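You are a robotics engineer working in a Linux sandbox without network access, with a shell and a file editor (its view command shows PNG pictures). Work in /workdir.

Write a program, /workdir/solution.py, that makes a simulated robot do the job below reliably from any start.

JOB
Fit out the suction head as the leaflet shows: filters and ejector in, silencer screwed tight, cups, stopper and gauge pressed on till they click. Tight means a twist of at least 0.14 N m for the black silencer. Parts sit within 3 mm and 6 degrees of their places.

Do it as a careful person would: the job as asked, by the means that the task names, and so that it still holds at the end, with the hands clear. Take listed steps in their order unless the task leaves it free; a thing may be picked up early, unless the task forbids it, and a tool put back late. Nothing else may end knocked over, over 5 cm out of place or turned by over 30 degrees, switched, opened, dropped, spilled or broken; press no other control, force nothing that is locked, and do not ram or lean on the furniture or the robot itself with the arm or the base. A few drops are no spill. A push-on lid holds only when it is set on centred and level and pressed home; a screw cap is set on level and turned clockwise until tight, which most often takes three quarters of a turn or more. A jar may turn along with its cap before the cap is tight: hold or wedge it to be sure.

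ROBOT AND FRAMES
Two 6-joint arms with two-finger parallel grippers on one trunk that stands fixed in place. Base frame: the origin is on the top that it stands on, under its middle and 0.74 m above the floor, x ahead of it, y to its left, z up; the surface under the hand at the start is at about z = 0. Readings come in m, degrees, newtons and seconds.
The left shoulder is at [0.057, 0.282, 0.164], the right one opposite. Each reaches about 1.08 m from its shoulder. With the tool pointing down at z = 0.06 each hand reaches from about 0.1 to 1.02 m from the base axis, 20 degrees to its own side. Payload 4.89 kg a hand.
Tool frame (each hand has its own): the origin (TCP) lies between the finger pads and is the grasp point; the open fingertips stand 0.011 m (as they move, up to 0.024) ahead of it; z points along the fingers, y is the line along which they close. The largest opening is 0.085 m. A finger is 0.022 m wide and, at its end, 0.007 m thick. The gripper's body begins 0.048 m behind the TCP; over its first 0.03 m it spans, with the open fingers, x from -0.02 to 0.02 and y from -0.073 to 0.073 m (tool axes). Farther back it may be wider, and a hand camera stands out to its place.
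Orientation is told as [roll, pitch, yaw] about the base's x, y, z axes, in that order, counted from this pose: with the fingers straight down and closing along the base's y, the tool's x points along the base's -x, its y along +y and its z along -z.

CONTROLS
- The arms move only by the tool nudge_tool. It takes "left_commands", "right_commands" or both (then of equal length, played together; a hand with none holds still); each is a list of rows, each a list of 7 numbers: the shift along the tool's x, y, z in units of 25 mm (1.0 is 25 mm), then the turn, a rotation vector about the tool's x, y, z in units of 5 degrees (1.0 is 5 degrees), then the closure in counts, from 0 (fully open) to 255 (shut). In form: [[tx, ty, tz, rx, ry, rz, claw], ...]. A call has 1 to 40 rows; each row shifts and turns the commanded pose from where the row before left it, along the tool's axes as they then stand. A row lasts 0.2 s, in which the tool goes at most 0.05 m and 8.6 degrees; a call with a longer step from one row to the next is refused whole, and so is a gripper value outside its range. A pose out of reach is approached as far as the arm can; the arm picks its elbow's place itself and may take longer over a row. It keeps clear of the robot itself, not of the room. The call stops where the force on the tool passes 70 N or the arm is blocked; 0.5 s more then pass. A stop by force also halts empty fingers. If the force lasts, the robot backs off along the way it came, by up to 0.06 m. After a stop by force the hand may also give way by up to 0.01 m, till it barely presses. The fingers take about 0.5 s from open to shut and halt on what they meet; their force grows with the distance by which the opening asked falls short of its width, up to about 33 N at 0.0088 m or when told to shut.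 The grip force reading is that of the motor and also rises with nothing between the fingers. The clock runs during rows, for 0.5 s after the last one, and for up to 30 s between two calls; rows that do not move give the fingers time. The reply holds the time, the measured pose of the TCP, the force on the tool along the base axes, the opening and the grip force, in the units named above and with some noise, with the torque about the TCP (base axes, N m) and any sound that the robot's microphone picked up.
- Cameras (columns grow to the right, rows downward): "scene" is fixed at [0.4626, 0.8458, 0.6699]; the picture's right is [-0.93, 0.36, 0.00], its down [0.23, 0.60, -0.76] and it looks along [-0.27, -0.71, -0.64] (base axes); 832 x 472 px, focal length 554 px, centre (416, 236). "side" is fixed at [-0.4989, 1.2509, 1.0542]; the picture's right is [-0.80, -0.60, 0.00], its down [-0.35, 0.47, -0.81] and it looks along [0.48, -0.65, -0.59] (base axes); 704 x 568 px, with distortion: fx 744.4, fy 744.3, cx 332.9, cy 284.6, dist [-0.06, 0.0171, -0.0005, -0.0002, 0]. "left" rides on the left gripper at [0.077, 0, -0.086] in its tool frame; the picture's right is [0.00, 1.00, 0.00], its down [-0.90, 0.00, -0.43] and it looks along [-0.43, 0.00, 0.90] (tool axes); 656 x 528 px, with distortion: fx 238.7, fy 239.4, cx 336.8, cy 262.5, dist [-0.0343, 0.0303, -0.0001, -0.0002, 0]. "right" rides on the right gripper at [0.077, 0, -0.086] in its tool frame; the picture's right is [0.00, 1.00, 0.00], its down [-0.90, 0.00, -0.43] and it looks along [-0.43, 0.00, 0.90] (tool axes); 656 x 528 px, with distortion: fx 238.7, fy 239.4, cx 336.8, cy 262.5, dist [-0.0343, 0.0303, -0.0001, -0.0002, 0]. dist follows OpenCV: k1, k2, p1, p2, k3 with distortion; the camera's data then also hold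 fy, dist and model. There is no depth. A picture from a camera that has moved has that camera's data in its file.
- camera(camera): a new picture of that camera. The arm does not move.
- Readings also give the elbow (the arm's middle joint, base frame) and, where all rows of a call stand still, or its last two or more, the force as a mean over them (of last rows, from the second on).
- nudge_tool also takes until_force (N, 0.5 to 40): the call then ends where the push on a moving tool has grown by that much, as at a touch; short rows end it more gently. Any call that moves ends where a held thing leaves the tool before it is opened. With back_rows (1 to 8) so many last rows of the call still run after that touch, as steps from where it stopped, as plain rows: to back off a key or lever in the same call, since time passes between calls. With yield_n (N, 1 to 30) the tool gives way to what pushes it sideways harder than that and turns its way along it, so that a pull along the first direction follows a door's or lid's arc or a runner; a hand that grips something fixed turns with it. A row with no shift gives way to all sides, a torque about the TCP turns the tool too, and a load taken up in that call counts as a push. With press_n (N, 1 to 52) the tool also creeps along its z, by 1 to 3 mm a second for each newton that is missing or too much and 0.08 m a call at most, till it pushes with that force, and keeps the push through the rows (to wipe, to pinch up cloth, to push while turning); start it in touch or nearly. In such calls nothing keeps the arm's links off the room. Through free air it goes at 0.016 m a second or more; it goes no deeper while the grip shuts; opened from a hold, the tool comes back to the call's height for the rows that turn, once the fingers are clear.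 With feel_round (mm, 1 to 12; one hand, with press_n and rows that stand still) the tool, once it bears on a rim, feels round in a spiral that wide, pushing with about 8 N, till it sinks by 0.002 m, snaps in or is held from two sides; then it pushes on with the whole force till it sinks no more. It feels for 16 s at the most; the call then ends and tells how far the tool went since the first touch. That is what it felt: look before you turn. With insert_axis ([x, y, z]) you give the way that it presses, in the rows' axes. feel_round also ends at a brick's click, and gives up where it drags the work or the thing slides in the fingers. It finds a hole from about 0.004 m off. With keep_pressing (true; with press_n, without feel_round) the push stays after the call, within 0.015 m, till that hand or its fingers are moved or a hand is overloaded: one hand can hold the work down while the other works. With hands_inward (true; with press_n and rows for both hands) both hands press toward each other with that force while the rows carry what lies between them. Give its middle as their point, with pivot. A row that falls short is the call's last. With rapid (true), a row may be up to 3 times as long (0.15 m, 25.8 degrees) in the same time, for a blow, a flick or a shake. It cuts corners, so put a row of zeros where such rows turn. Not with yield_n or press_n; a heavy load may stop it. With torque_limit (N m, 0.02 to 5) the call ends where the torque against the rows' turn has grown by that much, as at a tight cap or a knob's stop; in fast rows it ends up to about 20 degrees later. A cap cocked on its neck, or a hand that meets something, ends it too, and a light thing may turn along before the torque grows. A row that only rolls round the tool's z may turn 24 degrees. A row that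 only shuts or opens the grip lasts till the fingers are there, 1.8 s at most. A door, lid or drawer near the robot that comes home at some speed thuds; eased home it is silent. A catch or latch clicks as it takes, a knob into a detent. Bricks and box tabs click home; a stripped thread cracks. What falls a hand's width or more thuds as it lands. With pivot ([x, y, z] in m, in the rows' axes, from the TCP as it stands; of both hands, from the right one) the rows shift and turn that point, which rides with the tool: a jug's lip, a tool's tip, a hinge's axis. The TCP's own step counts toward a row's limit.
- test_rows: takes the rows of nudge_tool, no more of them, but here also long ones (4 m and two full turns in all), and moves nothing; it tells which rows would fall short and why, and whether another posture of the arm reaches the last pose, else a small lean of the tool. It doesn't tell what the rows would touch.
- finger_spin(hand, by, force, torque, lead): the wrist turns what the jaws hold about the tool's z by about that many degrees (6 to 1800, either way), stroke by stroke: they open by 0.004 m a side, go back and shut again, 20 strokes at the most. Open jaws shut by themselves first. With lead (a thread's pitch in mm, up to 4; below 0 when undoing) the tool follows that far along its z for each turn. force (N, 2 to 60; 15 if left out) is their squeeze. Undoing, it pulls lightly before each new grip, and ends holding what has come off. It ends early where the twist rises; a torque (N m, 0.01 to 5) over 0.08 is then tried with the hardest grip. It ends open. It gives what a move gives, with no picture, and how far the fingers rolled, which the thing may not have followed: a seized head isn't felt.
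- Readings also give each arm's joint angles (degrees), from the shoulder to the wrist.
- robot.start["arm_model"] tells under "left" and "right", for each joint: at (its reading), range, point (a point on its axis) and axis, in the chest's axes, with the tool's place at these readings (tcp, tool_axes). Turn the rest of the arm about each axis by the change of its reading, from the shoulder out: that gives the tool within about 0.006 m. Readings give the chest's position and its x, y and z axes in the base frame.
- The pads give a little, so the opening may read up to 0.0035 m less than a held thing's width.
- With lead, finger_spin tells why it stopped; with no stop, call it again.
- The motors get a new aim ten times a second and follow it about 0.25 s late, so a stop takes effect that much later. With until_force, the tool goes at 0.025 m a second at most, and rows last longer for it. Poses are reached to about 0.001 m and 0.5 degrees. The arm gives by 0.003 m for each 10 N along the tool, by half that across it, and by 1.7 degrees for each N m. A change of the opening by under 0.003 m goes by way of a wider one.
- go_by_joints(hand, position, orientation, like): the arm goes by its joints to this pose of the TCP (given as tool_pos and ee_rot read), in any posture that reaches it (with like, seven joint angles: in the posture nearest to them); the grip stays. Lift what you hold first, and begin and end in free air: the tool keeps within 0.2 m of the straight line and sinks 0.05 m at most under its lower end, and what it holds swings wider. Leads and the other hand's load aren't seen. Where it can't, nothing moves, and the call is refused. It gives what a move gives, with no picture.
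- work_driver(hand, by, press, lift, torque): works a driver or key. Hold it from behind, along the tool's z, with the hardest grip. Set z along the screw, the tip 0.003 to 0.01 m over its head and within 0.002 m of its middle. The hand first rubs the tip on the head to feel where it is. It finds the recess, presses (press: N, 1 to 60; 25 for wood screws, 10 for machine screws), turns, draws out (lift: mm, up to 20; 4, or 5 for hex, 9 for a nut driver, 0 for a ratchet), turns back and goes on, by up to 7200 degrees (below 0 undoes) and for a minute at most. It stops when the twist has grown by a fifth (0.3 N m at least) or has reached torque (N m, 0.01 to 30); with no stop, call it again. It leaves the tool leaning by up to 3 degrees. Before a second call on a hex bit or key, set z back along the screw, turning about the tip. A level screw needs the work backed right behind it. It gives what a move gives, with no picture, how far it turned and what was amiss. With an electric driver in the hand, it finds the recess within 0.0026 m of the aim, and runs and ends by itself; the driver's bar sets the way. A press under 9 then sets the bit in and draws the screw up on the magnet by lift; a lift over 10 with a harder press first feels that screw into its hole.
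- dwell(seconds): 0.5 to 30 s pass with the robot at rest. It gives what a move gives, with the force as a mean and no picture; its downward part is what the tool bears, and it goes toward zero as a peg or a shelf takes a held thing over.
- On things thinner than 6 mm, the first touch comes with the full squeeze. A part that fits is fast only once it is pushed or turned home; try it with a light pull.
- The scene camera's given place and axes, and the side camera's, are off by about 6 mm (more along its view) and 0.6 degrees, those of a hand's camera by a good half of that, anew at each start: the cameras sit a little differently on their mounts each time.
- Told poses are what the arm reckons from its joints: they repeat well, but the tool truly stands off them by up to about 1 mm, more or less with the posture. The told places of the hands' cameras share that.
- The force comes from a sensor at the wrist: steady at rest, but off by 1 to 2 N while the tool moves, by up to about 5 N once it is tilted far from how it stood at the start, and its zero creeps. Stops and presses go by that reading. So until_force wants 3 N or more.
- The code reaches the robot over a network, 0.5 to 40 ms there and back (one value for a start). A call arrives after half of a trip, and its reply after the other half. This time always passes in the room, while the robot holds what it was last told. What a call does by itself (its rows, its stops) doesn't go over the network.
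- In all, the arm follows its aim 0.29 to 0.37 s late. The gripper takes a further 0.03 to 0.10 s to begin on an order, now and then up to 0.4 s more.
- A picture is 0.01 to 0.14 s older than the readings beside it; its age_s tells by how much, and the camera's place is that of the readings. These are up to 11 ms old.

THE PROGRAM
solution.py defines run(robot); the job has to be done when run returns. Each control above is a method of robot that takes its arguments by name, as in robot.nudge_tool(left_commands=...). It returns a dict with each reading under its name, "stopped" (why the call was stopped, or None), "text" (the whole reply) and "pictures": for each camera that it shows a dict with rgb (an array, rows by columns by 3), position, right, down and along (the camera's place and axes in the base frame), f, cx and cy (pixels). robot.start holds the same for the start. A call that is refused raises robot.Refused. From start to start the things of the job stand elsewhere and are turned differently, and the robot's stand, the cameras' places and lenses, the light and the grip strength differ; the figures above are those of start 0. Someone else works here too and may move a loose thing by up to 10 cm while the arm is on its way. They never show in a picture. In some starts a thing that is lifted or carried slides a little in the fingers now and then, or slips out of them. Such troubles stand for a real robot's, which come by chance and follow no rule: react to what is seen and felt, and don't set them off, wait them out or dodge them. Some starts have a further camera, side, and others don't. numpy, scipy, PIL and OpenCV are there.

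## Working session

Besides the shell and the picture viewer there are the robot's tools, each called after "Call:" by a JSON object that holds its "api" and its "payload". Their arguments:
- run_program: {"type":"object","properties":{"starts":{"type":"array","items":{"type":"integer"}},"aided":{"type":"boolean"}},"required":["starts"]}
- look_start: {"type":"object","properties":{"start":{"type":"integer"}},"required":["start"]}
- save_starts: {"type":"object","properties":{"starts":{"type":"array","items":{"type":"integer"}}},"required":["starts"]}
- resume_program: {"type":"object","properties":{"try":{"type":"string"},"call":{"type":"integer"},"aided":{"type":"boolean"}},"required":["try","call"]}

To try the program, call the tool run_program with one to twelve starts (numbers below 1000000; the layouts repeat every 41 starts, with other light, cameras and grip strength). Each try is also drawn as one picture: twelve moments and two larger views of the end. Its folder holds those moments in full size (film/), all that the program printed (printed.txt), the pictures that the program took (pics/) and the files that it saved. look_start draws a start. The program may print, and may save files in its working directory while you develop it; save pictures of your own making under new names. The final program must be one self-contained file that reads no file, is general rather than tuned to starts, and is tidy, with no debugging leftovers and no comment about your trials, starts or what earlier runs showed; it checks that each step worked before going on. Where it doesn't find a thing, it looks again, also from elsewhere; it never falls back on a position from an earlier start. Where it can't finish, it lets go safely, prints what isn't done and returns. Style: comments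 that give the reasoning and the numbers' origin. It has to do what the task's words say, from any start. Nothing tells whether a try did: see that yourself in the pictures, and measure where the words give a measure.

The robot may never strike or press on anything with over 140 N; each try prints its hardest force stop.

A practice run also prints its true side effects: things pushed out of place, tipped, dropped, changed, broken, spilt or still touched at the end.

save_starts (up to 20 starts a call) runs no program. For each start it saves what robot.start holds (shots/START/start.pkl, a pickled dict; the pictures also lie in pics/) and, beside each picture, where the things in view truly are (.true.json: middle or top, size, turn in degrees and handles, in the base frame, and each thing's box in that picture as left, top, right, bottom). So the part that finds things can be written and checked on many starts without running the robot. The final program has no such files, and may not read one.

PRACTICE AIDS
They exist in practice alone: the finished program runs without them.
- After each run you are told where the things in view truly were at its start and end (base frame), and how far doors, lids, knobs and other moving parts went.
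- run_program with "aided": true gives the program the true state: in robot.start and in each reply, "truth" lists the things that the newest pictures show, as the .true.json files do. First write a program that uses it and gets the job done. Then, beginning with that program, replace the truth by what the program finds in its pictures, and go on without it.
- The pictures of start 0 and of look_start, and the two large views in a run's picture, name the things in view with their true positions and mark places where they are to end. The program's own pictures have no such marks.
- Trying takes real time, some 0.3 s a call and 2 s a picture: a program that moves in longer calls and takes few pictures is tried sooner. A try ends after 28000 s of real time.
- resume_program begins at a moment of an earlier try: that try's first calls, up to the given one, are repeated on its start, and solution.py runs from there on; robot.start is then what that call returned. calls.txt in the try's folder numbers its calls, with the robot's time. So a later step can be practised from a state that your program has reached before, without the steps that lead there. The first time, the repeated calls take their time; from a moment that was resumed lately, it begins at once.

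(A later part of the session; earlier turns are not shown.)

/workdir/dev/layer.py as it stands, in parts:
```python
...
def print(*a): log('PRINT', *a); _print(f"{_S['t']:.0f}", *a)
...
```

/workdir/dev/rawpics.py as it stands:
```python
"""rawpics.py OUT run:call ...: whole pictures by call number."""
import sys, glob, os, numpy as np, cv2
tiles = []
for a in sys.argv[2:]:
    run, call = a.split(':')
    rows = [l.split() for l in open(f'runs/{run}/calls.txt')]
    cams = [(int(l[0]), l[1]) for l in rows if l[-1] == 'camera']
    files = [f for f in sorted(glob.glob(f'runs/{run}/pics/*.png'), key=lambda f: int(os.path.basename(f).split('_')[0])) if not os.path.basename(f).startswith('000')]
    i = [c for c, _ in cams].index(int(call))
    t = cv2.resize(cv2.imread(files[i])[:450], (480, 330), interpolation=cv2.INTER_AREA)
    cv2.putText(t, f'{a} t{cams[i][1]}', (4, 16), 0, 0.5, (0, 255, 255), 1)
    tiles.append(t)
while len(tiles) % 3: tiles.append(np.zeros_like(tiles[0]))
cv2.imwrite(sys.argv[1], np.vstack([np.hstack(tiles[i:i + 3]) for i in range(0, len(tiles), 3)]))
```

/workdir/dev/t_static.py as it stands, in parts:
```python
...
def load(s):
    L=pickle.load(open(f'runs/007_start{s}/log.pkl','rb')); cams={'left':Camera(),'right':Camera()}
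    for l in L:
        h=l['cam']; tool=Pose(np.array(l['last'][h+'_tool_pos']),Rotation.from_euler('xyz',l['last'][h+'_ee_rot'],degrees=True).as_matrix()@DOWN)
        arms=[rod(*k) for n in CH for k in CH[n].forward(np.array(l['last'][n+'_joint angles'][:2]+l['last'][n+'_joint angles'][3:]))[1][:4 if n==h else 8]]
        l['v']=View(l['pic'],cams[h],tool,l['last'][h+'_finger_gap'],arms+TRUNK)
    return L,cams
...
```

View /tmp/a.png

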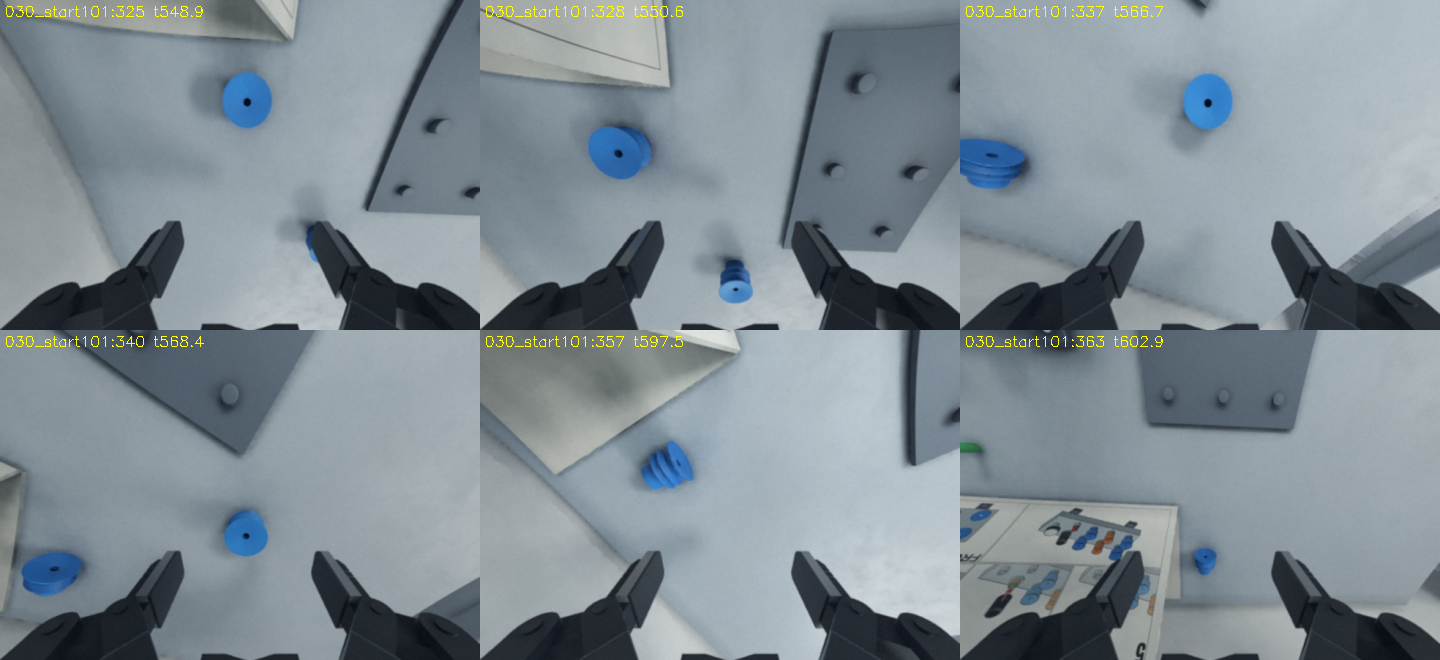

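Call:
{"api": "run_program", "payload": {"starts": [105,106,107,108,109,112]}}

```text
start 105: the program ran to its end; ended at 827 s after 479 calls; force stops 0; side effects: none; picture: runs/031_start105/film.png
truly, at the start (base frame, m): white filter middle [0.415, 0.004, 0.012], turned 3.0 degrees; white filter middle [0.344, -0.151, 0.018], turned -148.0 degrees; white filter middle [0.34, 0.01, 0.012], turned -141.0 degrees; white filter middle [0.541, -0.149, 0.012], turned 140.0 degrees; white filter middle [0.368, 0.209, 0.012], turned 55.0 degrees; white filter middle [0.166, -0.101, 0.012], turned 141.0 degrees; green ejector cartridge middle [0.352, -0.23, 0.024], turned 41.0 degrees; large suction cup middle [0.145, 0.279, 0.017], turned 151.0 degrees; small suction cup middle [0.4, 0.257, 0.017], turned -176.0 degrees; large suction cup middle [0.295, 0.6, 0.017], turned -30.0 degrees; large suction cup middle [0.422, 0.206, 0.017], turned -81.0 degrees; small suction cup middle [0.479, 0.51, 0.017], turned -159.0 degrees; large suction cup middle [0.187, 0.36, 0.017], turned 38.0 degrees; black silencer middle [0.508, -0.249, 0.019], turned -66.0 degrees; red stopper middle [0.286, -0.32, 0.013], turned -144.0 degrees; vacuum gauge middle [0.1, -0.223, 0.017], turned -14.0 degrees
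truly, at the end (base frame, m): white filter middle [0.314, 0.146, 0.051], turned 2.0 degrees; white filter middle [0.313, 0.205, 0.051], turned -118.0 degrees; white filter middle [0.313, 0.264, 0.051], turned -141.0 degrees; white filter middle [0.257, 0.264, 0.051], turned -146.0 degrees; white filter middle [0.257, 0.146, 0.051], turned 41.0 degrees; white filter middle [0.257, 0.205, 0.051], turned -173.0 degrees; green ejector cartridge middle [0.312, 0.088, 0.054], turned 25.0 degrees; large suction cup middle [0.313, 0.146, 0.058], turned 62.0 degrees; small suction cup middle [0.257, 0.205, 0.058], turned -161.0 degrees; large suction cup middle [0.313, 0.264, 0.058], turned -90.0 degrees; large suction cup middle [0.257, 0.146, 0.058], turned -96.0 degrees; small suction cup middle [0.313, 0.205, 0.058], turned 155.0 degrees; large suction cup middle [0.257, 0.264, 0.058], turned -82.0 degrees; black silencer middle [0.311, 0.088, 0.06], turned 102.0 degrees; red stopper middle [0.257, 0.088, 0.051], turned -115.0 degrees; vacuum gauge middle [0.285, 0.032, 0.055], turned -164.0 degrees
Done: all parts are fitted.

start 106: the program ran to its end; ended at 881 s after 483 calls; force stops 0; side effects: none; picture: runs/031_start106/film.png
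truly, at the start (base frame, m): white filter middle [0.087, -0.289, 0.012], turned 142.0 degrees; white filter middle [0.253, -0.385, 0.018], turned 160.0 degrees; white filter middle [0.081, -0.255, 0.012], turned 13.0 degrees; white filter middle [0.442, -0.235, 0.012], turned -128.0 degrees; white filter middle [0.363, -0.033, 0.012], turned 77.0 degrees; white filter middle [0.477, -0.199, 0.012], turned -93.0 degrees; green ejector cartridge middle [0.408, -0.262, 0.018], turned -32.0 degrees; large suction cup middle [0.17, 0.136, 0.017], turned -99.0 degrees; small suction cup middle [0.411, 0.362, 0.017], turned 34.0 degrees; large suction cup middle [0.209, 0.427, 0.017], turned 50.0 degrees; large suction cup middle [0.11, 0.213, 0.017], turned -103.0 degrees; small suction cup middle [0.394, 0.051, 0.017], turned -59.0 degrees; large suction cup middle [0.357, 0.272, 0.023], turned 147.0 degrees; black silencer middle [0.339, -0.447, 0.019], turned -64.0 degrees; red stopper middle [0.38, -0.11, 0.013], turned -101.0 degrees; vacuum gauge middle [0.165, -0.141, 0.017], turned 122.0 degrees
truly, at the end (base frame, m): white filter middle [0.262, 0.055, 0.051], turned 160.0 degrees; white filter middle [0.207, 0.114, 0.051], turned -32.0 degrees; white filter middle [0.263, -0.004, 0.051], turned -84.0 degrees; white filter middle [0.207, -0.004, 0.051], turned 108.0 degrees; white filter middle [0.207, 0.054, 0.051], turned 71.0 degrees; green ejector cartridge middle [0.261, -0.062, 0.054], turned 15.0 degrees; large suction cup middle [0.207, -0.004, 0.058], turned -129.0 degrees; small suction cup middle [0.263, 0.055, 0.058], turned -27.0 degrees; large suction cup middle [0.263, 0.114, 0.058], turned -115.0 degrees; large suction cup middle [0.263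, -0.004, 0.058], turned 151.0 degrees; small suction cup middle [0.207, 0.055, 0.058], turned -43.0 degrees; large suction cup middle [0.207, 0.114, 0.058], turned 102.0 degrees; black silencer middle [0.261, -0.062, 0.06], turned 20.0 degrees; red stopper middle [0.207, -0.062, 0.051], turned -84.0 degrees; vacuum gauge middle [0.235, -0.118, 0.055], turned 122.0 degrees; parts bin middle [0.545, -0.53, 0.063], turned -90.0 degrees
Done: all parts are fitted.

start 107: the program ran to its end; ended at 929 s after 559 calls; force stops 0; side effects: none; picture: runs/031_start107/film.png
truly, at the start (base frame, m): white filter middle [0.486, 0.189, 0.012], turned 87.0 degrees; white filter middle [0.22, -0.145, 0.012], turned 4.0 degrees; white filter middle [0.471, 0.016, 0.012], turned 11.0 degrees; white filter middle [0.35, 0.097, 0.012], turned 5.0 degrees; white filter middle [0.42, 0.154, 0.012], turned -152.0 degrees; white filter middle [0.286, -0.148, 0.018], turned -103.0 degrees; green ejector cartridge middle [0.246, -0.001, 0.018], turned -156.0 degrees; large suction cup middle [0.457, 0.093, 0.017], turned -64.0 degrees; small suction cup middle [0.39, 0.553, 0.017], turned -152.0 degrees; large suction cup middle [0.46, 0.292, 0.017], turned -75.0 degrees; large suction cup middle [0.184, 0.498, 0.017], turned -88.0 degrees; small suction cup middle [0.175, 0.312, 0.017], turned 148.0 degrees; large suction cup middle [0.368, 0.191, 0.017], turned 95.0 degrees; black silencer middle [0.137, -0.259, 0.019], turned 101.0 degrees; red stopper middle [0.539, -0.101, 0.013], turned -68.0 degrees; vacuum gauge middle [0.551, -0.173, 0.017], turned -24.0 degrees
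truly, at the end (base frame, m): white filter middle [0.313, 0.264, 0.051], turned 103.0 degrees; white filter middle [0.313, 0.205, 0.051], turned 34.0 degrees; white filter middle [0.313, 0.146, 0.051], turned 12.0 degrees; white filter middle [0.257, 0.146, 0.051], turned -26.0 degrees; white filter middle [0.257, 0.264, 0.051], turned -106.0 degrees; white filter middle [0.257, 0.205, 0.051], turned -43.0 degrees; green ejector cartridge middle [0.311, 0.088, 0.054], turned -94.0 degrees; large suction cup middle [0.313, 0.146, 0.058], turned -64.0 degrees; small suction cup middle [0.313, 0.205, 0.058], turned 148.0 degrees; large suction cup middle [0.257, 0.264, 0.058], turned -45.0 degrees; large suction cup middle [0.313, 0.264, 0.058], turned 138.0 degrees; small suction cup middle [0.257, 0.205, 0.058], turned 88.0 degrees; large suction cup middle [0.257, 0.146, 0.058], turned 80.0 degrees; black silencer middle [0.311, 0.088, 0.06], turned -149.0 degrees; red stopper middle [0.257, 0.088, 0.051], turned -22.0 degrees; vacuum gauge middle [0.285, 0.032, 0.055], turned 90.0 degrees
Done: all parts are fitted.

start 108: the program ran to its end; ended at 962 s after 565 calls; force stops 0; side effects: none; picture: runs/031_start108/film.png
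truly, at the start (base frame, m): white filter middle [0.352, -0.051, 0.012], turned -14.0 degrees; white filter middle [0.212, -0.32, 0.012], turned -76.0 degrees; white filter middle [0.386, -0.1, 0.012], turned -142.0 degrees; white filter middle [0.388, -0.292, 0.018], turned 8.0 degrees; white filter middle [0.415, -0.209, 0.012], turned -93.0 degrees; white filter middle [0.525, -0.407, 0.012], turned -174.0 degrees; green ejector cartridge middle [0.39, -0.152, 0.018], turned 156.0 degrees; large suction cup middle [0.326, 0.061, 0.017], turned -63.0 degrees; small suction cup middle [0.402, 0.145, 0.023], turned 165.0 degrees; large suction cup middle [0.132, 0.026, 0.017], turned 127.0 degrees; large suction cup middle [0.181, -0.07, 0.017], turned -65.0 degrees; small suction cup middle [0.453, 0.07, 0.017], turned -46.0 degrees; large suction cup middle [0.481, 0.208, 0.017], turned -43.0 degrees; black silencer middle [0.171, -0.361, 0.019], turned 94.0 degrees; red stopper middle [0.245, -0.423, 0.013], turned 1.0 degrees; vacuum gauge middle [0.414, -0.025, 0.017], turned -40.0 degrees
truly, at the end (base frame, m): white filter middle [0.257, -0.104, 0.051], turned 17.0 degrees; white filter middle [0.313, -0.045, 0.051], turned -91.0 degrees; white filter middle [0.313, -0.104, 0.051], turned -142.0 degrees; white filter middle [0.257, 0.014, 0.051], turned 53.0 degrees; white filter middle [0.257, -0.045, 0.051], turned -63.0 degrees; white filter middle [0.313, 0.014, 0.051], turned -112.0 degrees; green ejector cartridge middle [0.311, -0.162, 0.054], turned -91.0 degrees; large suction cup middle [0.257, -0.104, 0.058], turned -32.0 degrees; small suction cup middle [0.313, -0.045, 0.058], turned 135.0 degrees; large suction cup middle [0.257,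 0.014, 0.058], turned 112.0 degrees; large suction cup middle [0.313, -0.104, 0.058], turned -51.0 degrees; small suction cup middle [0.257, -0.045, 0.058], turned -47.0 degrees; large suction cup middle [0.313, 0.014, 0.058], turned -74.0 degrees; black silencer middle [0.311, -0.162, 0.06], turned -38.0 degrees; red stopper middle [0.257, -0.162, 0.051], turned 15.0 degrees; vacuum gauge middle [0.285, -0.218, 0.055], turned -55.0 degrees
Setback: the filter slipped out of the fingers.
Setback: the ejector slipped out of the fingers.
Setback: the fingers did not close on the silencer.
Done: all parts are fitted.

start 109: the program ran to its end; ended at 2292 s after 1075 calls; force stops 0; side effects: none; picture: runs/031_start109/film.png
truly, at the start (base frame, m): white filter middle [0.352, -0.128, 0.012], turned -127.0 degrees; white filter middle [0.558, -0.28, 0.012], turned 35.0 degrees; white filter middle [0.411, -0.094, 0.012], turned -114.0 degrees; white filter middle [0.336, -0.409, 0.018], turned 0.0 degrees; white filter middle [0.119, -0.116, 0.012], turned -78.0 degrees; green ejector cartridge middle [0.4, -0.491, 0.018], turned -122.0 degrees; large suction cup middle [0.422, 0.059, 0.017], turned -72.0 degrees; small suction cup middle [0.198, 0.32, 0.017], turned -71.0 degrees; large suction cup middle [0.179, 0.166, 0.017], turned -176.0 degrees; large suction cup middle [0.416, 0.359, 0.017], turned -144.0 degrees; small suction cup middle [0.185, 0.236, 0.017], turned -172.0 degrees; large suction cup middle [0.427, -0.018, 0.017], turned 155.0 degrees; black silencer middle [0.516, -0.351, 0.019], turned -137.0 degrees; red stopper middle [0.418, -0.161, 0.013], turned 28.0 degrees; vacuum gauge middle [0.131, -0.191,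 0.017], turned 174.0 degrees; suction head leaflet middle [0.574, -0.031, 0.133], turned -90.0 degrees
truly, at the end (base frame, m): white filter middle [0.256, -0.054, 0.051], turned -98.0 degrees; white filter middle [0.257, 0.005, 0.051], turned 21.0 degrees; white filter middle [0.313, -0.054, 0.051], turned -94.0 degrees; white filter middle [0.313, 0.064, 0.051], turned -152.0 degrees; white filter middle [0.257, 0.064, 0.051], turned -78.0 degrees; green ejector cartridge middle [0.311, -0.112, 0.054], turned -62.0 degrees; large suction cup middle [0.313, -0.054, 0.058], turned -86.0 degrees; small suction cup middle [0.313, 0.005, 0.058], turned 154.0 degrees; large suction cup middle [0.257, 0.064, 0.058], turned 169.0 degrees; large suction cup middle [0.313, 0.064, 0.058], turned 165.0 degrees; small suction cup middle [0.257, 0.005, 0.058], turned 68.0 degrees; large suction cup middle [0.257, -0.054, 0.058], turned 140.0 degrees; black silencer middle [0.311, -0.112, 0.06], turned -83.0 degrees; red stopper middle [0.257, -0.112, 0.051], turned 43.0 degrees; vacuum gauge middle [0.285, -0.168, 0.055], turned -111.0 degrees; filter board middle [0.355, -0.335, 0.011], turned -90.0 degrees
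Setback: the fingers did not close on the filter.
Setback: there is no way to get at that filter.
Setback: there is no way to get at that filter.
Setback: there is no way to get at that filter.
Setback: the fingers could not get down to the part.
Setback: the fingers could not get down to the part.
Setback: there is no way to get at that filter.
Setback: there is no way to get at that filter.
Setback: the fingers could not get down to the part.
Setback: there is no way to get at that filter.
Setback: the fingers could not get down to the part.
Setback: there is no way to get at that filter.
Setback: there is no way to get at that filter.
Done: all parts are fitted.

start 112: the program ran to its end; ended at 807 s after 461 calls; force stops 0; side effects: none; picture: runs/031_start112/film.png
truly, at the start (base frame, m): white filter middle [0.205, -0.26, 0.012], turned -154.0 degrees; white filter middle [0.311, -0.202, 0.012], turned 116.0 degrees; white filter middle [0.385, -0.287, 0.018], turned 45.0 degrees; white filter middle [0.313, -0.268, 0.018], turned -147.0 degrees; white filter middle [0.378, -0.137, 0.012], turned 123.0 degrees; white filter middle [0.419, 0.024, 0.012], turned 124.0 degrees; green ejector cartridge middle [0.512, -0.3, 0.018], turned -134.0 degrees; large suction cup middle [0.334, 0.419, 0.017], turned -104.0 degrees; small suction cup middle [0.291, 0.347, 0.017], turned 80.0 degrees; large suction cup middle [0.451, 0.312, 0.017], turned 150.0 degrees; large suction cup middle [0.447, 0.195, 0.017], turned 88.0 degrees; small suction cup middle [0.214, 0.123, 0.017], turned -78.0 degrees; large suction cup middle [0.453, 0.098, 0.017], turned -66.0 degrees; black silencer middle [0.474, -0.254, 0.019], turned 147.0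 degrees; red stopper middle [0.42, -0.506, 0.013], turned 180.0 degrees; vacuum gauge middle [0.422, -0.077, 0.017], turned -138.0 degrees
truly, at the end (base frame, m): white filter middle [0.257, 0.064, 0.051], turned -139.0 degrees; white filter middle [0.313, 0.064, 0.051], turned 70.0 degrees; white filter middle [0.314, -0.054, 0.051], turned 103.0 degrees; white filter middle [0.257, -0.054, 0.051], turned -58.0 degrees; white filter middle [0.257, 0.005, 0.051], turned 138.0 degrees; white filter middle [0.313, 0.005, 0.051], turned 123.0 degrees; green ejector cartridge middle [0.311, -0.112, 0.054], turned -103.0 degrees; large suction cup middle [0.313, 0.064, 0.058], turned -150.0 degrees; small suction cup middle [0.313, 0.005, 0.058], turned -71.0 degrees; large suction cup middle [0.257, 0.064, 0.058], turned 105.0 degrees; large suction cup middle [0.313, -0.054, 0.058], turned 58.0 degrees; small suction cup middle [0.257, 0.005, 0.058], turned -78.0 degrees; large suction cup middle [0.257, -0.054, 0.058], turned -79.0 degrees; black silencer middle [0.311, -0.112, 0.06], turned -175.0 degrees; red stopper middle [0.257, -0.112, 0.051], turned -124.0 degrees; vacuum gauge middle [0.285, -0.168, 0.055], turned -138.0 degrees
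Done: all parts are fitted.
```

```bash
cd /workdir; python dev/sixfilters.py 031_start106:0.235:0.055 031_start109:0.285:0.005; python - <<'EOF'
import json, glob, os, numpy as np
run='031_start109'
cams=[l.split() for l in open(f'runs/{run}/calls.txt') if l.split()[-1]=='camera']
files=[f for f in sorted(glob.glob(f'runs/{run}/pics/*.json'), key=lambda f:int(os.path.basename(f).split('_')[0])) if not os.path.basename(f).startswith('000')]
out=[]
for c,f in zip(cams,files):
    if 250<float(c[1])<1900:
        d=json.load(open(f)); p=np.array(d['position'])
        out.append(f"{c[0]}:{float(c[1]):.0f}({p[0]*1e2:.0f},{p[1]*1e2:.0f},{p[2]*1e2:.0f})")
print(' '.join(out[::2]))
EOF
```

```text
165:274(26,0,21) 171:280(34,-48,16) 183:313(31,-49,14) 201:352(32,0,21) 207:358(34,-48,16) 213:375(27,-52,25) 219:387(31,-43,20) 230:412(33,-42,17) 236:430(32,-42,17) 247:452(38,-44,17) 253:463(38,-44,29) 259:472(34,-42,17) 270:508(39,-43,17) 276:524(39,-43,29) 282:534(5,-70,17) 288:544(13,-71,25) 295:560(13,-26,26) 301:567(37,-58,29) 307:577(37,-37,28) 313:593(13,-16,29) 319:604(12,-12,17) 336:640(26,6,21) 342:645(37,-16,29) 348:664(62,-37,29) 354:673(13,5,28) 360:682(37,5,29) 368:703(13,14,25) 374:708(37,26,28) 380:728(46,21,16) 386:749(40,12,17) 392:762(39,6,17) 402:788(39,-0,17) 412:806(40,-2,17) 418:821(41,-3,18) 424:832(39,-14,17) 434:859(40,-9,17) 440:876(47,-7,20) 446:885(47,-7,28) 454:917(40,-23,17) 464:933(40,-22,17) 470:938(47,-18,29) 476:960(40,-18,17) 482:967(48,-7,20) 488:971(48,-7,28) 494:998(40,-4,17) 500:1004(48,0,29) 508:1037(47,16,20) 514:1052(47,16,28) 520:1076(46,18,20) 526:1087(39,4,17) 532:1092(39,2,17) 540:1102(47,-16,20) 546:1108(47,-2,18) 552:1118(46,-9,19) 558:1126(40,-15,17) 564:1132(38,-20,17) 572:1142(62,26,28) 578:1159(13,59,26) 584:1164(37,48,29) 590:1170(62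,47,28) 596:1176(49,21,20) 602:1183(47,22,17) 608:1194(47,19,20) 614:1204(33,-10,20) 620:1218(33,-3,20) 626:1245(23,-12,20) 634:1260(32,-23,17) 640:1289(37,-23,17) 646:1319(33,-18,20) 652:1339(33,-8,20) 658:1353(26,-12,21) 664:1362(25,-7,21) 670:1370(25,-10,20) 676:1382(-6,-19,17) 682:1399(10,-70,20) 688:1403(14,-71,20) 694:1408(2,-70,17) 700:1414(34,-42,17) 706:1439(24,-4,20) 712:1452(42,-37,18) 719:1488(33,-10,21) 726:1515(42,-38,18) 737:1560(39,-43,17) 743:1589(39,-43,29) 749:1603(27,-29,17) 755:1617(35,-43,18) 766:1647(34,-43,17) 777:1677(39,-44,17) 783:1702(39,-44,29) 789:1718(35,-42,17) 800:1758(40,-42,17) 818:1803(34,-50,17) 836:1839(34,-50,17) 854:1870(31,6,21) 862:1880(19,16,16) 873:1896(19,8,20)
```

View /tmp/a.png

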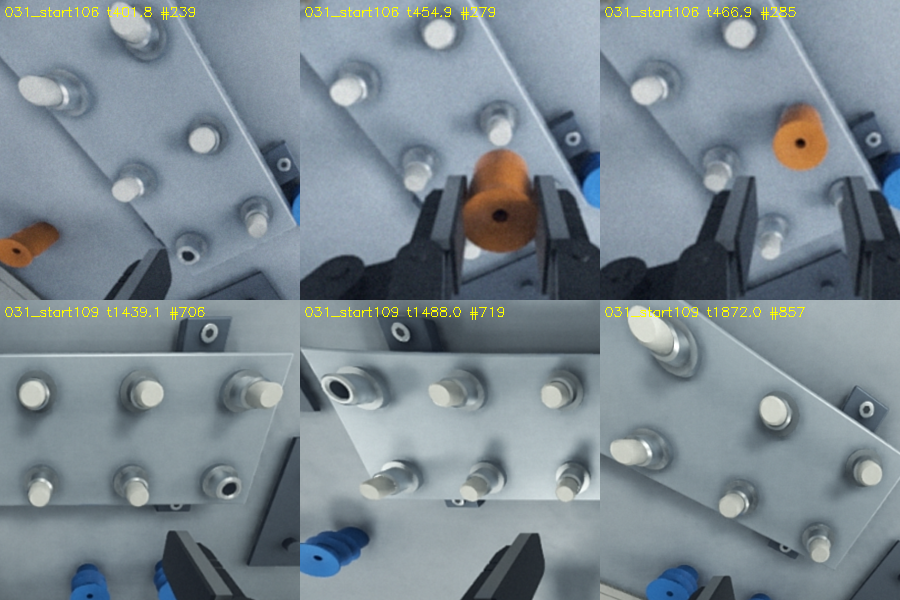

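```bash
cd /workdir && sha1sum solution.py dev/final_023.py && wc -l solution.py && ls && python dev/rawpics.py /tmp/a.png 031_start109:{213,219,230,236,247,259,270,712,737,755,777,800}
```

```text
42c7532f45b6eebd69314581571b01b4bf7f5c45  solution.py
42c7532f45b6eebd69314581571b01b4bf7f5c45  dev/final_023.py
2166 solution.py
__pycache__
dev
pics
runs
shots
solution.py
src
src_013
src_016
src_017
src_018
src_019
src_020
src_022
start0
```

View /tmp/a.png

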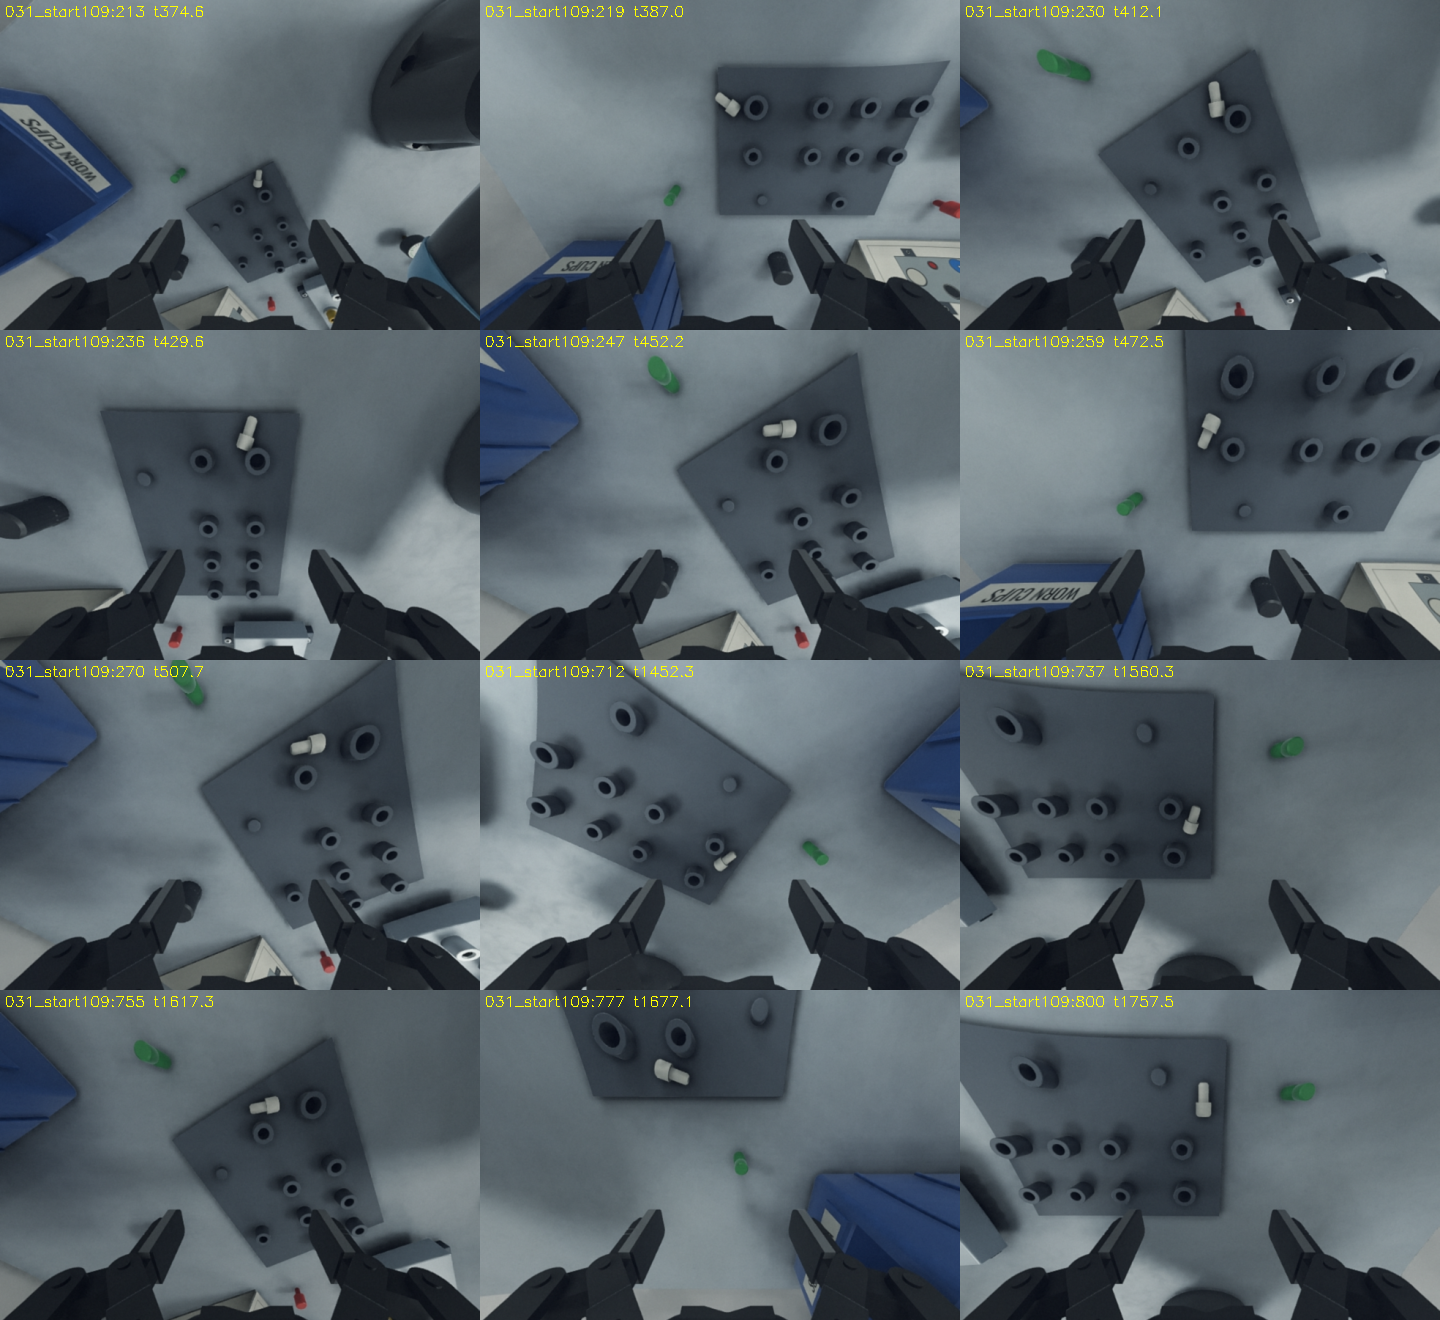

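```bash
cd /workdir && ls runs | tail -15 && cat runs/031_start109/printed.txt | head -80
```

```text
029_start89
029_start93
029_start95
030_start100
030_start101
030_start103
030_start104
030_start96
030_start98
031_start105
031_start106
031_start107
031_start108
031_start109
031_start112
Setback: the fingers did not close on the filter.
Setback: there is no way to get at that filter.
Setback: there is no way to get at that filter.
Setback: there is no way to get at that filter.
Setback: the fingers could not get down to the part.
Setback: the fingers could not get down to the part.
Setback: there is no way to get at that filter.
Setback: there is no way to get at that filter.
Setback: the fingers could not get down to the part.
Setback: there is no way to get at that filter.
Setback: the fingers could not get down to the part.
Setback: there is no way to get at that filter.
Setback: there is no way to get at that filter.
Done: all parts are fitted.
```

```bash
cd /workdir && ls runs/031_start109 && ls runs/031_start109/pics | head -120 | tr '\n' ' ' && echo && sed -n 1,5p runs/031_start109/calls.txt | cut -c1-220 && cat dev/rawpics.py
```

```text
calls.txt
film
film.png
pics
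printed.txt
solution.py
000_left.json 000_left.png 000_right.json 000_right.png 000_scene.json 000_scene.png 000_side.json 000_side.png 010_left.json 010_left.png 014_left.json 014_left.png 017_left.json 017_left.png 021_left.json 021_left.png 024_left.json 024_left.png 027_left.json 027_left.png 033_right.json 033_right.png 036_right.json 036_right.png 040_right.json 040_right.png 043_right.json 043_right.png 046_right.json 046_right.png 050_right.json 050_right.png 057_left.json 057_left.png 060_left.json 060_left.png 064_left.json 064_left.png 067_left.json 067_left.png 071_left.json 071_left.png 074_left.json 074_left.png 078_left.json 078_left.png 081_left.json 081_left.png 088_right.json 088_right.png 091_right.json 091_right.png 095_right.json 095_right.png 098_right.json 098_right.png 1002_left.json 1002_left.png 1005_left.json 1005_left.png 1013_left.json 1013_left.png 1019_left.json 1019_left.png 1022_left.json 1022_left.png 1025_left.json 1025_left.png 102_right.json 102_right.png 1033_left.json 1033_left.png 1038_left.json 1038_left.png 1043_right.json 1043_right.png 1046_right.json 1046_right.png 105_right.json 105_right.png 1062_right.json 1062_right.png 1065_right.json 1065_right.png 1068_right.json 1068_right.png 1071_right.json 1071_right.png 1079_right.json 1079_right.png 1087_right.json 1087_right.png 1090_right.json 1090_right.png 1093_right.json 1093_right.png 109_right.json 109_right.png 1101_right.json 1101_right.png 1106_right.json 1106_right.png 1109_right.json 1109_right.png 1112_right.json 1112_right.png 1120_right.json 1120_right.png 1125_right.json 1125_right.png 1128_right.json 1128_right.png 112_right.json 112_right.png 1131_right.json 1131_right.png 1134_right.json 1134_right.png 1137_right.json 1137_right.png 
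1 1.8 s nudge_tool
2 1.8 s test_rows
3 5.1 s nudge_tool
4 6.8 s nudge_tool
5 6.9 s test_rows
"""rawpics.py OUT run:call ...: whole pictures by call number."""
import sys, glob, os, numpy as np, cv2
tiles = []
for a in sys.argv[2:]:
    run, call = a.split(':')
    rows = [l.split() for l in open(f'runs/{run}/calls.txt')]
    cams = [(int(l[0]), l[1]) for l in rows if l[-1] == 'camera']
    files = [f for f in sorted(glob.glob(f'runs/{run}/pics/*.png'), key=lambda f: int(os.path.basename(f).split('_')[0])) if not os.path.basename(f).startswith('000')]
    i = [c for c, _ in cams].index(int(call))
    t = cv2.resize(cv2.imread(files[i])[:450], (480, 330), interpolation=cv2.INTER_AREA)
    cv2.putText(t, f'{a} t{cams[i][1]}', (4, 16), 0, 0.5, (0, 255, 255), 1)
    tiles.append(t)
while len(tiles) % 3: tiles.append(np.zeros_like(tiles[0]))
cv2.imwrite(sys.argv[1], np.vstack([np.hstack(tiles[i:i + 3]) for i in range(0, len(tiles), 3)]))
```

```bash
cd /workdir && grep camera runs/031_start109/calls.txt | awk '$1<=240{printf "%s(%s) ",$1,$2}'; echo; python - <<'E'
import cv2,glob,os,json,numpy as np
fs=[f for f in sorted(glob.glob('runs/031_start109/pics/*.png'),key=lambda f:int(os.path.basename(f).split('_')[0]))]
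fs=[f for f in fs if int(os.path.basename(f).split('_')[0])<=240]
P=np.array([0.365,-0.46,0.01])
tiles=[]
for f in fs:
    d=json.load(open(f[:-4]+'.json'))
    pos=np.array(d['position']);v=P-pos
    z=v@np.array(d['along'])
    if z<0.03: continue
    ff=d.get('f',d.get('fx'))
    u=d['cx']+ff*(v@np.array(d['right']))/z; w=d['cy']+ff*(v@np.array(d['down']))/z
    im=cv2.imread(f);H,W=im.shape[:2]
    if not(0<u<W and 0<w<H): continue
    r=int(max(30,ff*0.11/z))
    pad=cv2.copyMakeBorder(im,r,r,r,r,cv2.BORDER_CONSTANT)
    c=pad[int(w):int(w)+2*r,int(u):int(u)+2*r]
    c=cv2.resize(c,(300,300),interpolation=cv2.INTER_CUBIC)
    cv2.putText(c,os.path.basename(f)[:-4],(4,16),0,0.5,(0,255,255),1)
    tiles.append(c)
print(len(tiles))
tiles=tiles[:25]
while len(tiles)%5: tiles.append(np.zeros_like(tiles[0]))
cv2.imwrite('/tmp/b.png',np.vstack([np.hstack(tiles[i:i+5]) for i in range(0,len(tiles),5)]))
E
```

```text
9(10.1) 12(12.2) 15(14.2) 18(16.7) 21(18.9) 24(21.2) 29(24.6) 32(26.6) 35(28.7) 38(31.1) 41(33.4) 44(35.6) 49(49.9) 52(51.9) 55(55.6) 58(57.6) 61(61.3) 64(63.2) 67(66.9) 70(68.9) 75(83.4) 78(85.5) 81(89.1) 84(91.2) 87(94.8) 90(96.9) 93(100.5) 96(102.5) 99(136.1) 102(137.7) 117(184.4) 120(186.0) 123(189.2) 126(191.0) 141(222.9) 144(224.6) 147(232.0) 150(233.7) 165(274.2) 168(275.8) 171(280.3) 174(282.4) 183(313.2) 186(315.0) 201(352.4) 204(354.0) 207(358.5) 210(360.7) 213(374.6) 216(376.6) 219(387.0) 222(388.8) 230(412.1) 233(413.6) 236(429.6) 239(431.2) 
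19
```

View /tmp/b.png

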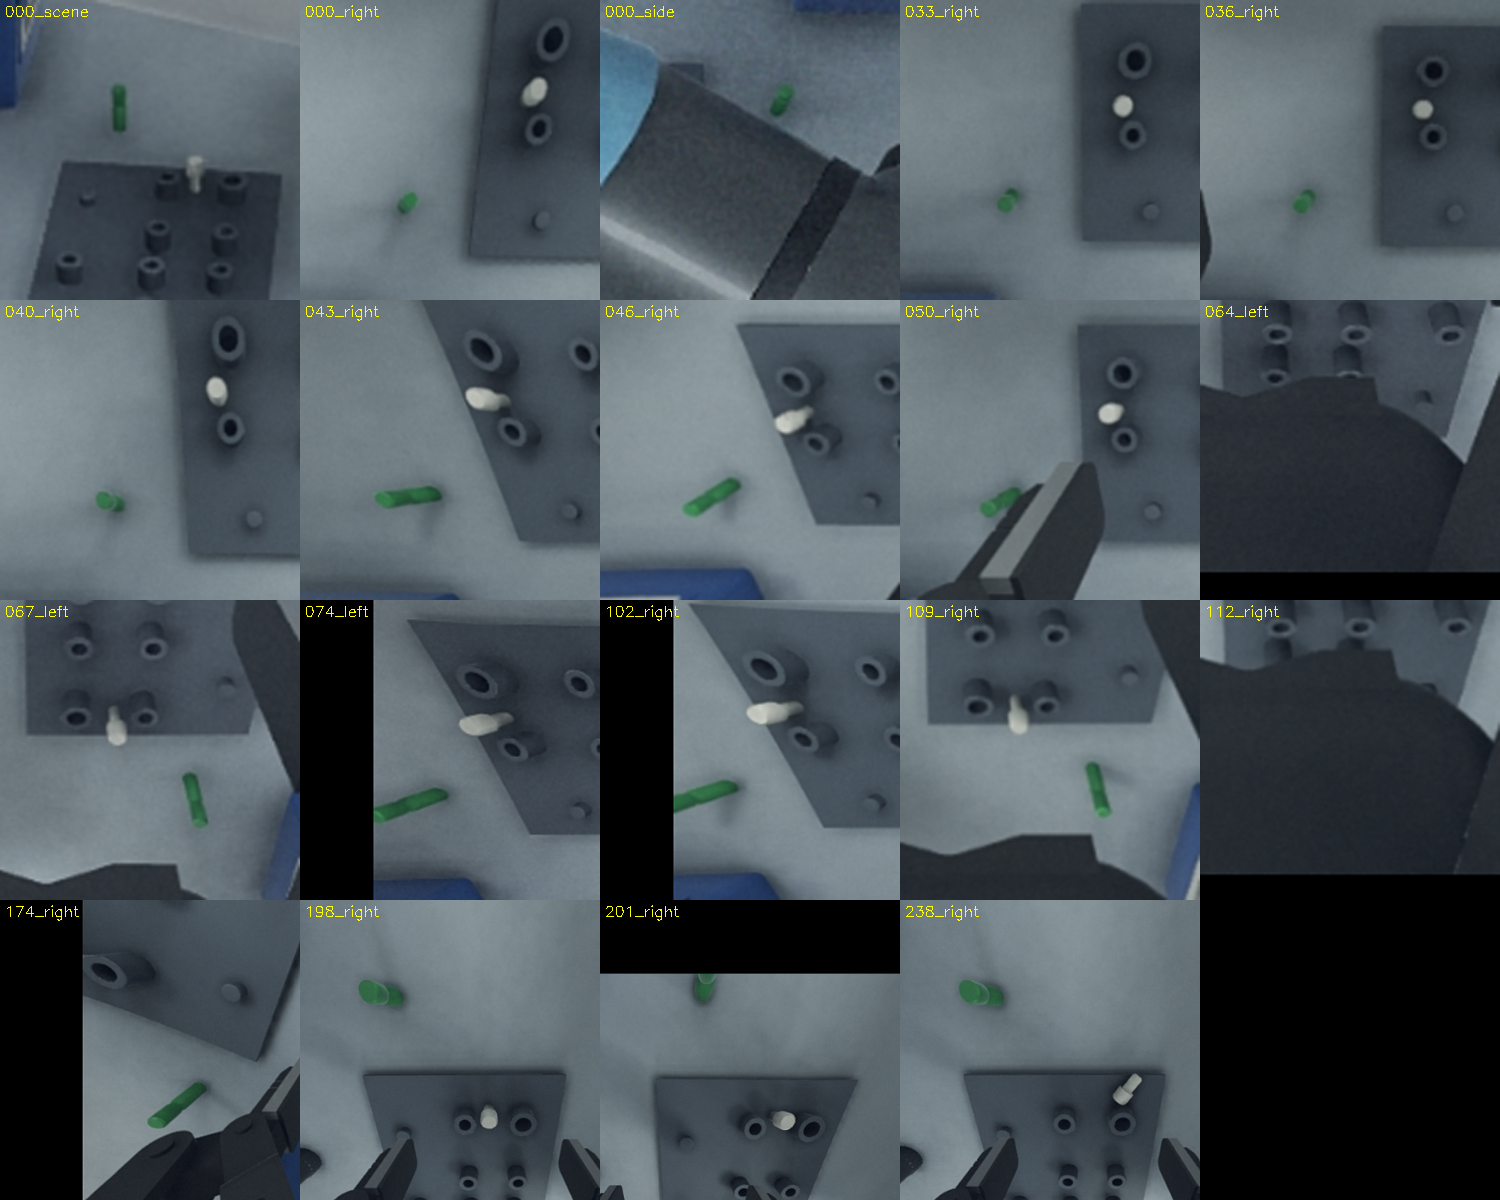

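```bash
cd /workdir && sha1sum solution.py && python -m py_compile solution.py && echo compiles && echo "--- imports / file access / leftovers" && grep -nE "^(import|from) " solution.py; grep -nE "open\(|imwrite|imread|np\.(load|save)|pickle|truth|aided|TODO|DEBUG|debug" solution.py; echo "--- trial words"; grep -niE "#.*\b(trial|tries|run [0-9]|start [0-9]|earlier run|practice)\b" solution.py; echo "--- tries with this very file"; for d in runs/*; do if [ -f $d/solution.py ] && cmp -s $d/solution.py solution.py; then echo "$d: $(sort $d/printed.txt | uniq -c | tr -s ' ' | tr '\n' ';' | cut -c1-330)"; fi; done
```

```text
42c7532f45b6eebd69314581571b01b4bf7f5c45  solution.py
compiles
--- imports / file access / leftovers
11:import contextlib
12:import functools
13:import itertools
14:from collections import Counter, namedtuple
16:import cv2
17:import numpy as np
18:from scipy.ndimage import grey_opening, map_coordinates, maximum_filter, median_filter
19:from scipy.optimize import least_squares
20:from scipy.spatial.transform import Rotation
776:        shift and tilt are how far the truth may lie from a start: along the frame's axes,
--- trial words
--- tries with this very file
runs/023_start31:  1 Done: all parts are fitted.; 1 Setback: the large cup slipped out of the fingers.;
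runs/023_start32:  1 Done: all parts are fitted.; 1 Setback: something is in the small cup's way.;
runs/023_start33:  1 Done: all parts are fitted.; 3 Setback: the fingers did not close on the silencer.;
runs/023_start34:  1 Done: all parts are fitted.; 1 Setback: something is in the small cup's way.; 1 Setback: the filter slipped out of the fingers.;
runs/023_start35:  1 Done: all parts are fitted.;
runs/024_start36:  1 Done: all parts are fitted.;
runs/024_start37:  1 Done: all parts are fitted.; 1 Setback: the fingers did not close on the small cup.;
runs/024_start38:  1 Done: all parts are fitted.;
runs/024_start39:  1 Done: all parts are fitted.;
runs/024_start40:  1 Done: all parts are fitted.; 1 Setback: the fingers did not close on the silencer.;
runs/029_start82:  1 Done: all parts are fitted.;
runs/029_start83:  1 Done: all parts are fitted.;
runs/029_start84:  1 Done: all parts are fitted.;
runs/029_start87:  1 Done: all parts are fitted.;
runs/029_start89:  1 Done: all parts are fitted.;
runs/029_start93:  1 Done: all parts are fitted.;
runs/029_start95:  1 Done: all parts are fitted.;
runs/030_start100:  1 Done: all parts are fitted.;
runs/030_start101:  1 Done: all parts are fitted.; 1 Setback: the fingers did not close on the large cup.;
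runs/030_start103:  1 Done: all parts are fitted.;
runs/030_start104:  1 Done: all parts are fitted.;
runs/030_start96:  1 Done: all parts are fitted.;
runs/030_start98:  1 Done: all parts are fitted.;
runs/031_start105:  1 Done: all parts are fitted.;
runs/031_start106:  1 Done: all parts are fitted.;
runs/031_start107:  1 Done: all parts are fitted.;
runs/031_start108:  1 Done: all parts are fitted.; 1 Setback: the ejector slipped out of the fingers.; 1 Setback: the filter slipped out of the fingers.; 1 Setback: the fingers did not close on the silencer.;
runs/031_start109:  1 Done: all parts are fitted.; 4 Setback: the fingers could not get down to the part.; 1 Setback: the fingers did not close on the filter.; 8 Setback: there is no way to get at that filter.;
runs/031_start112:  1 Done: all parts are fitted.;
```

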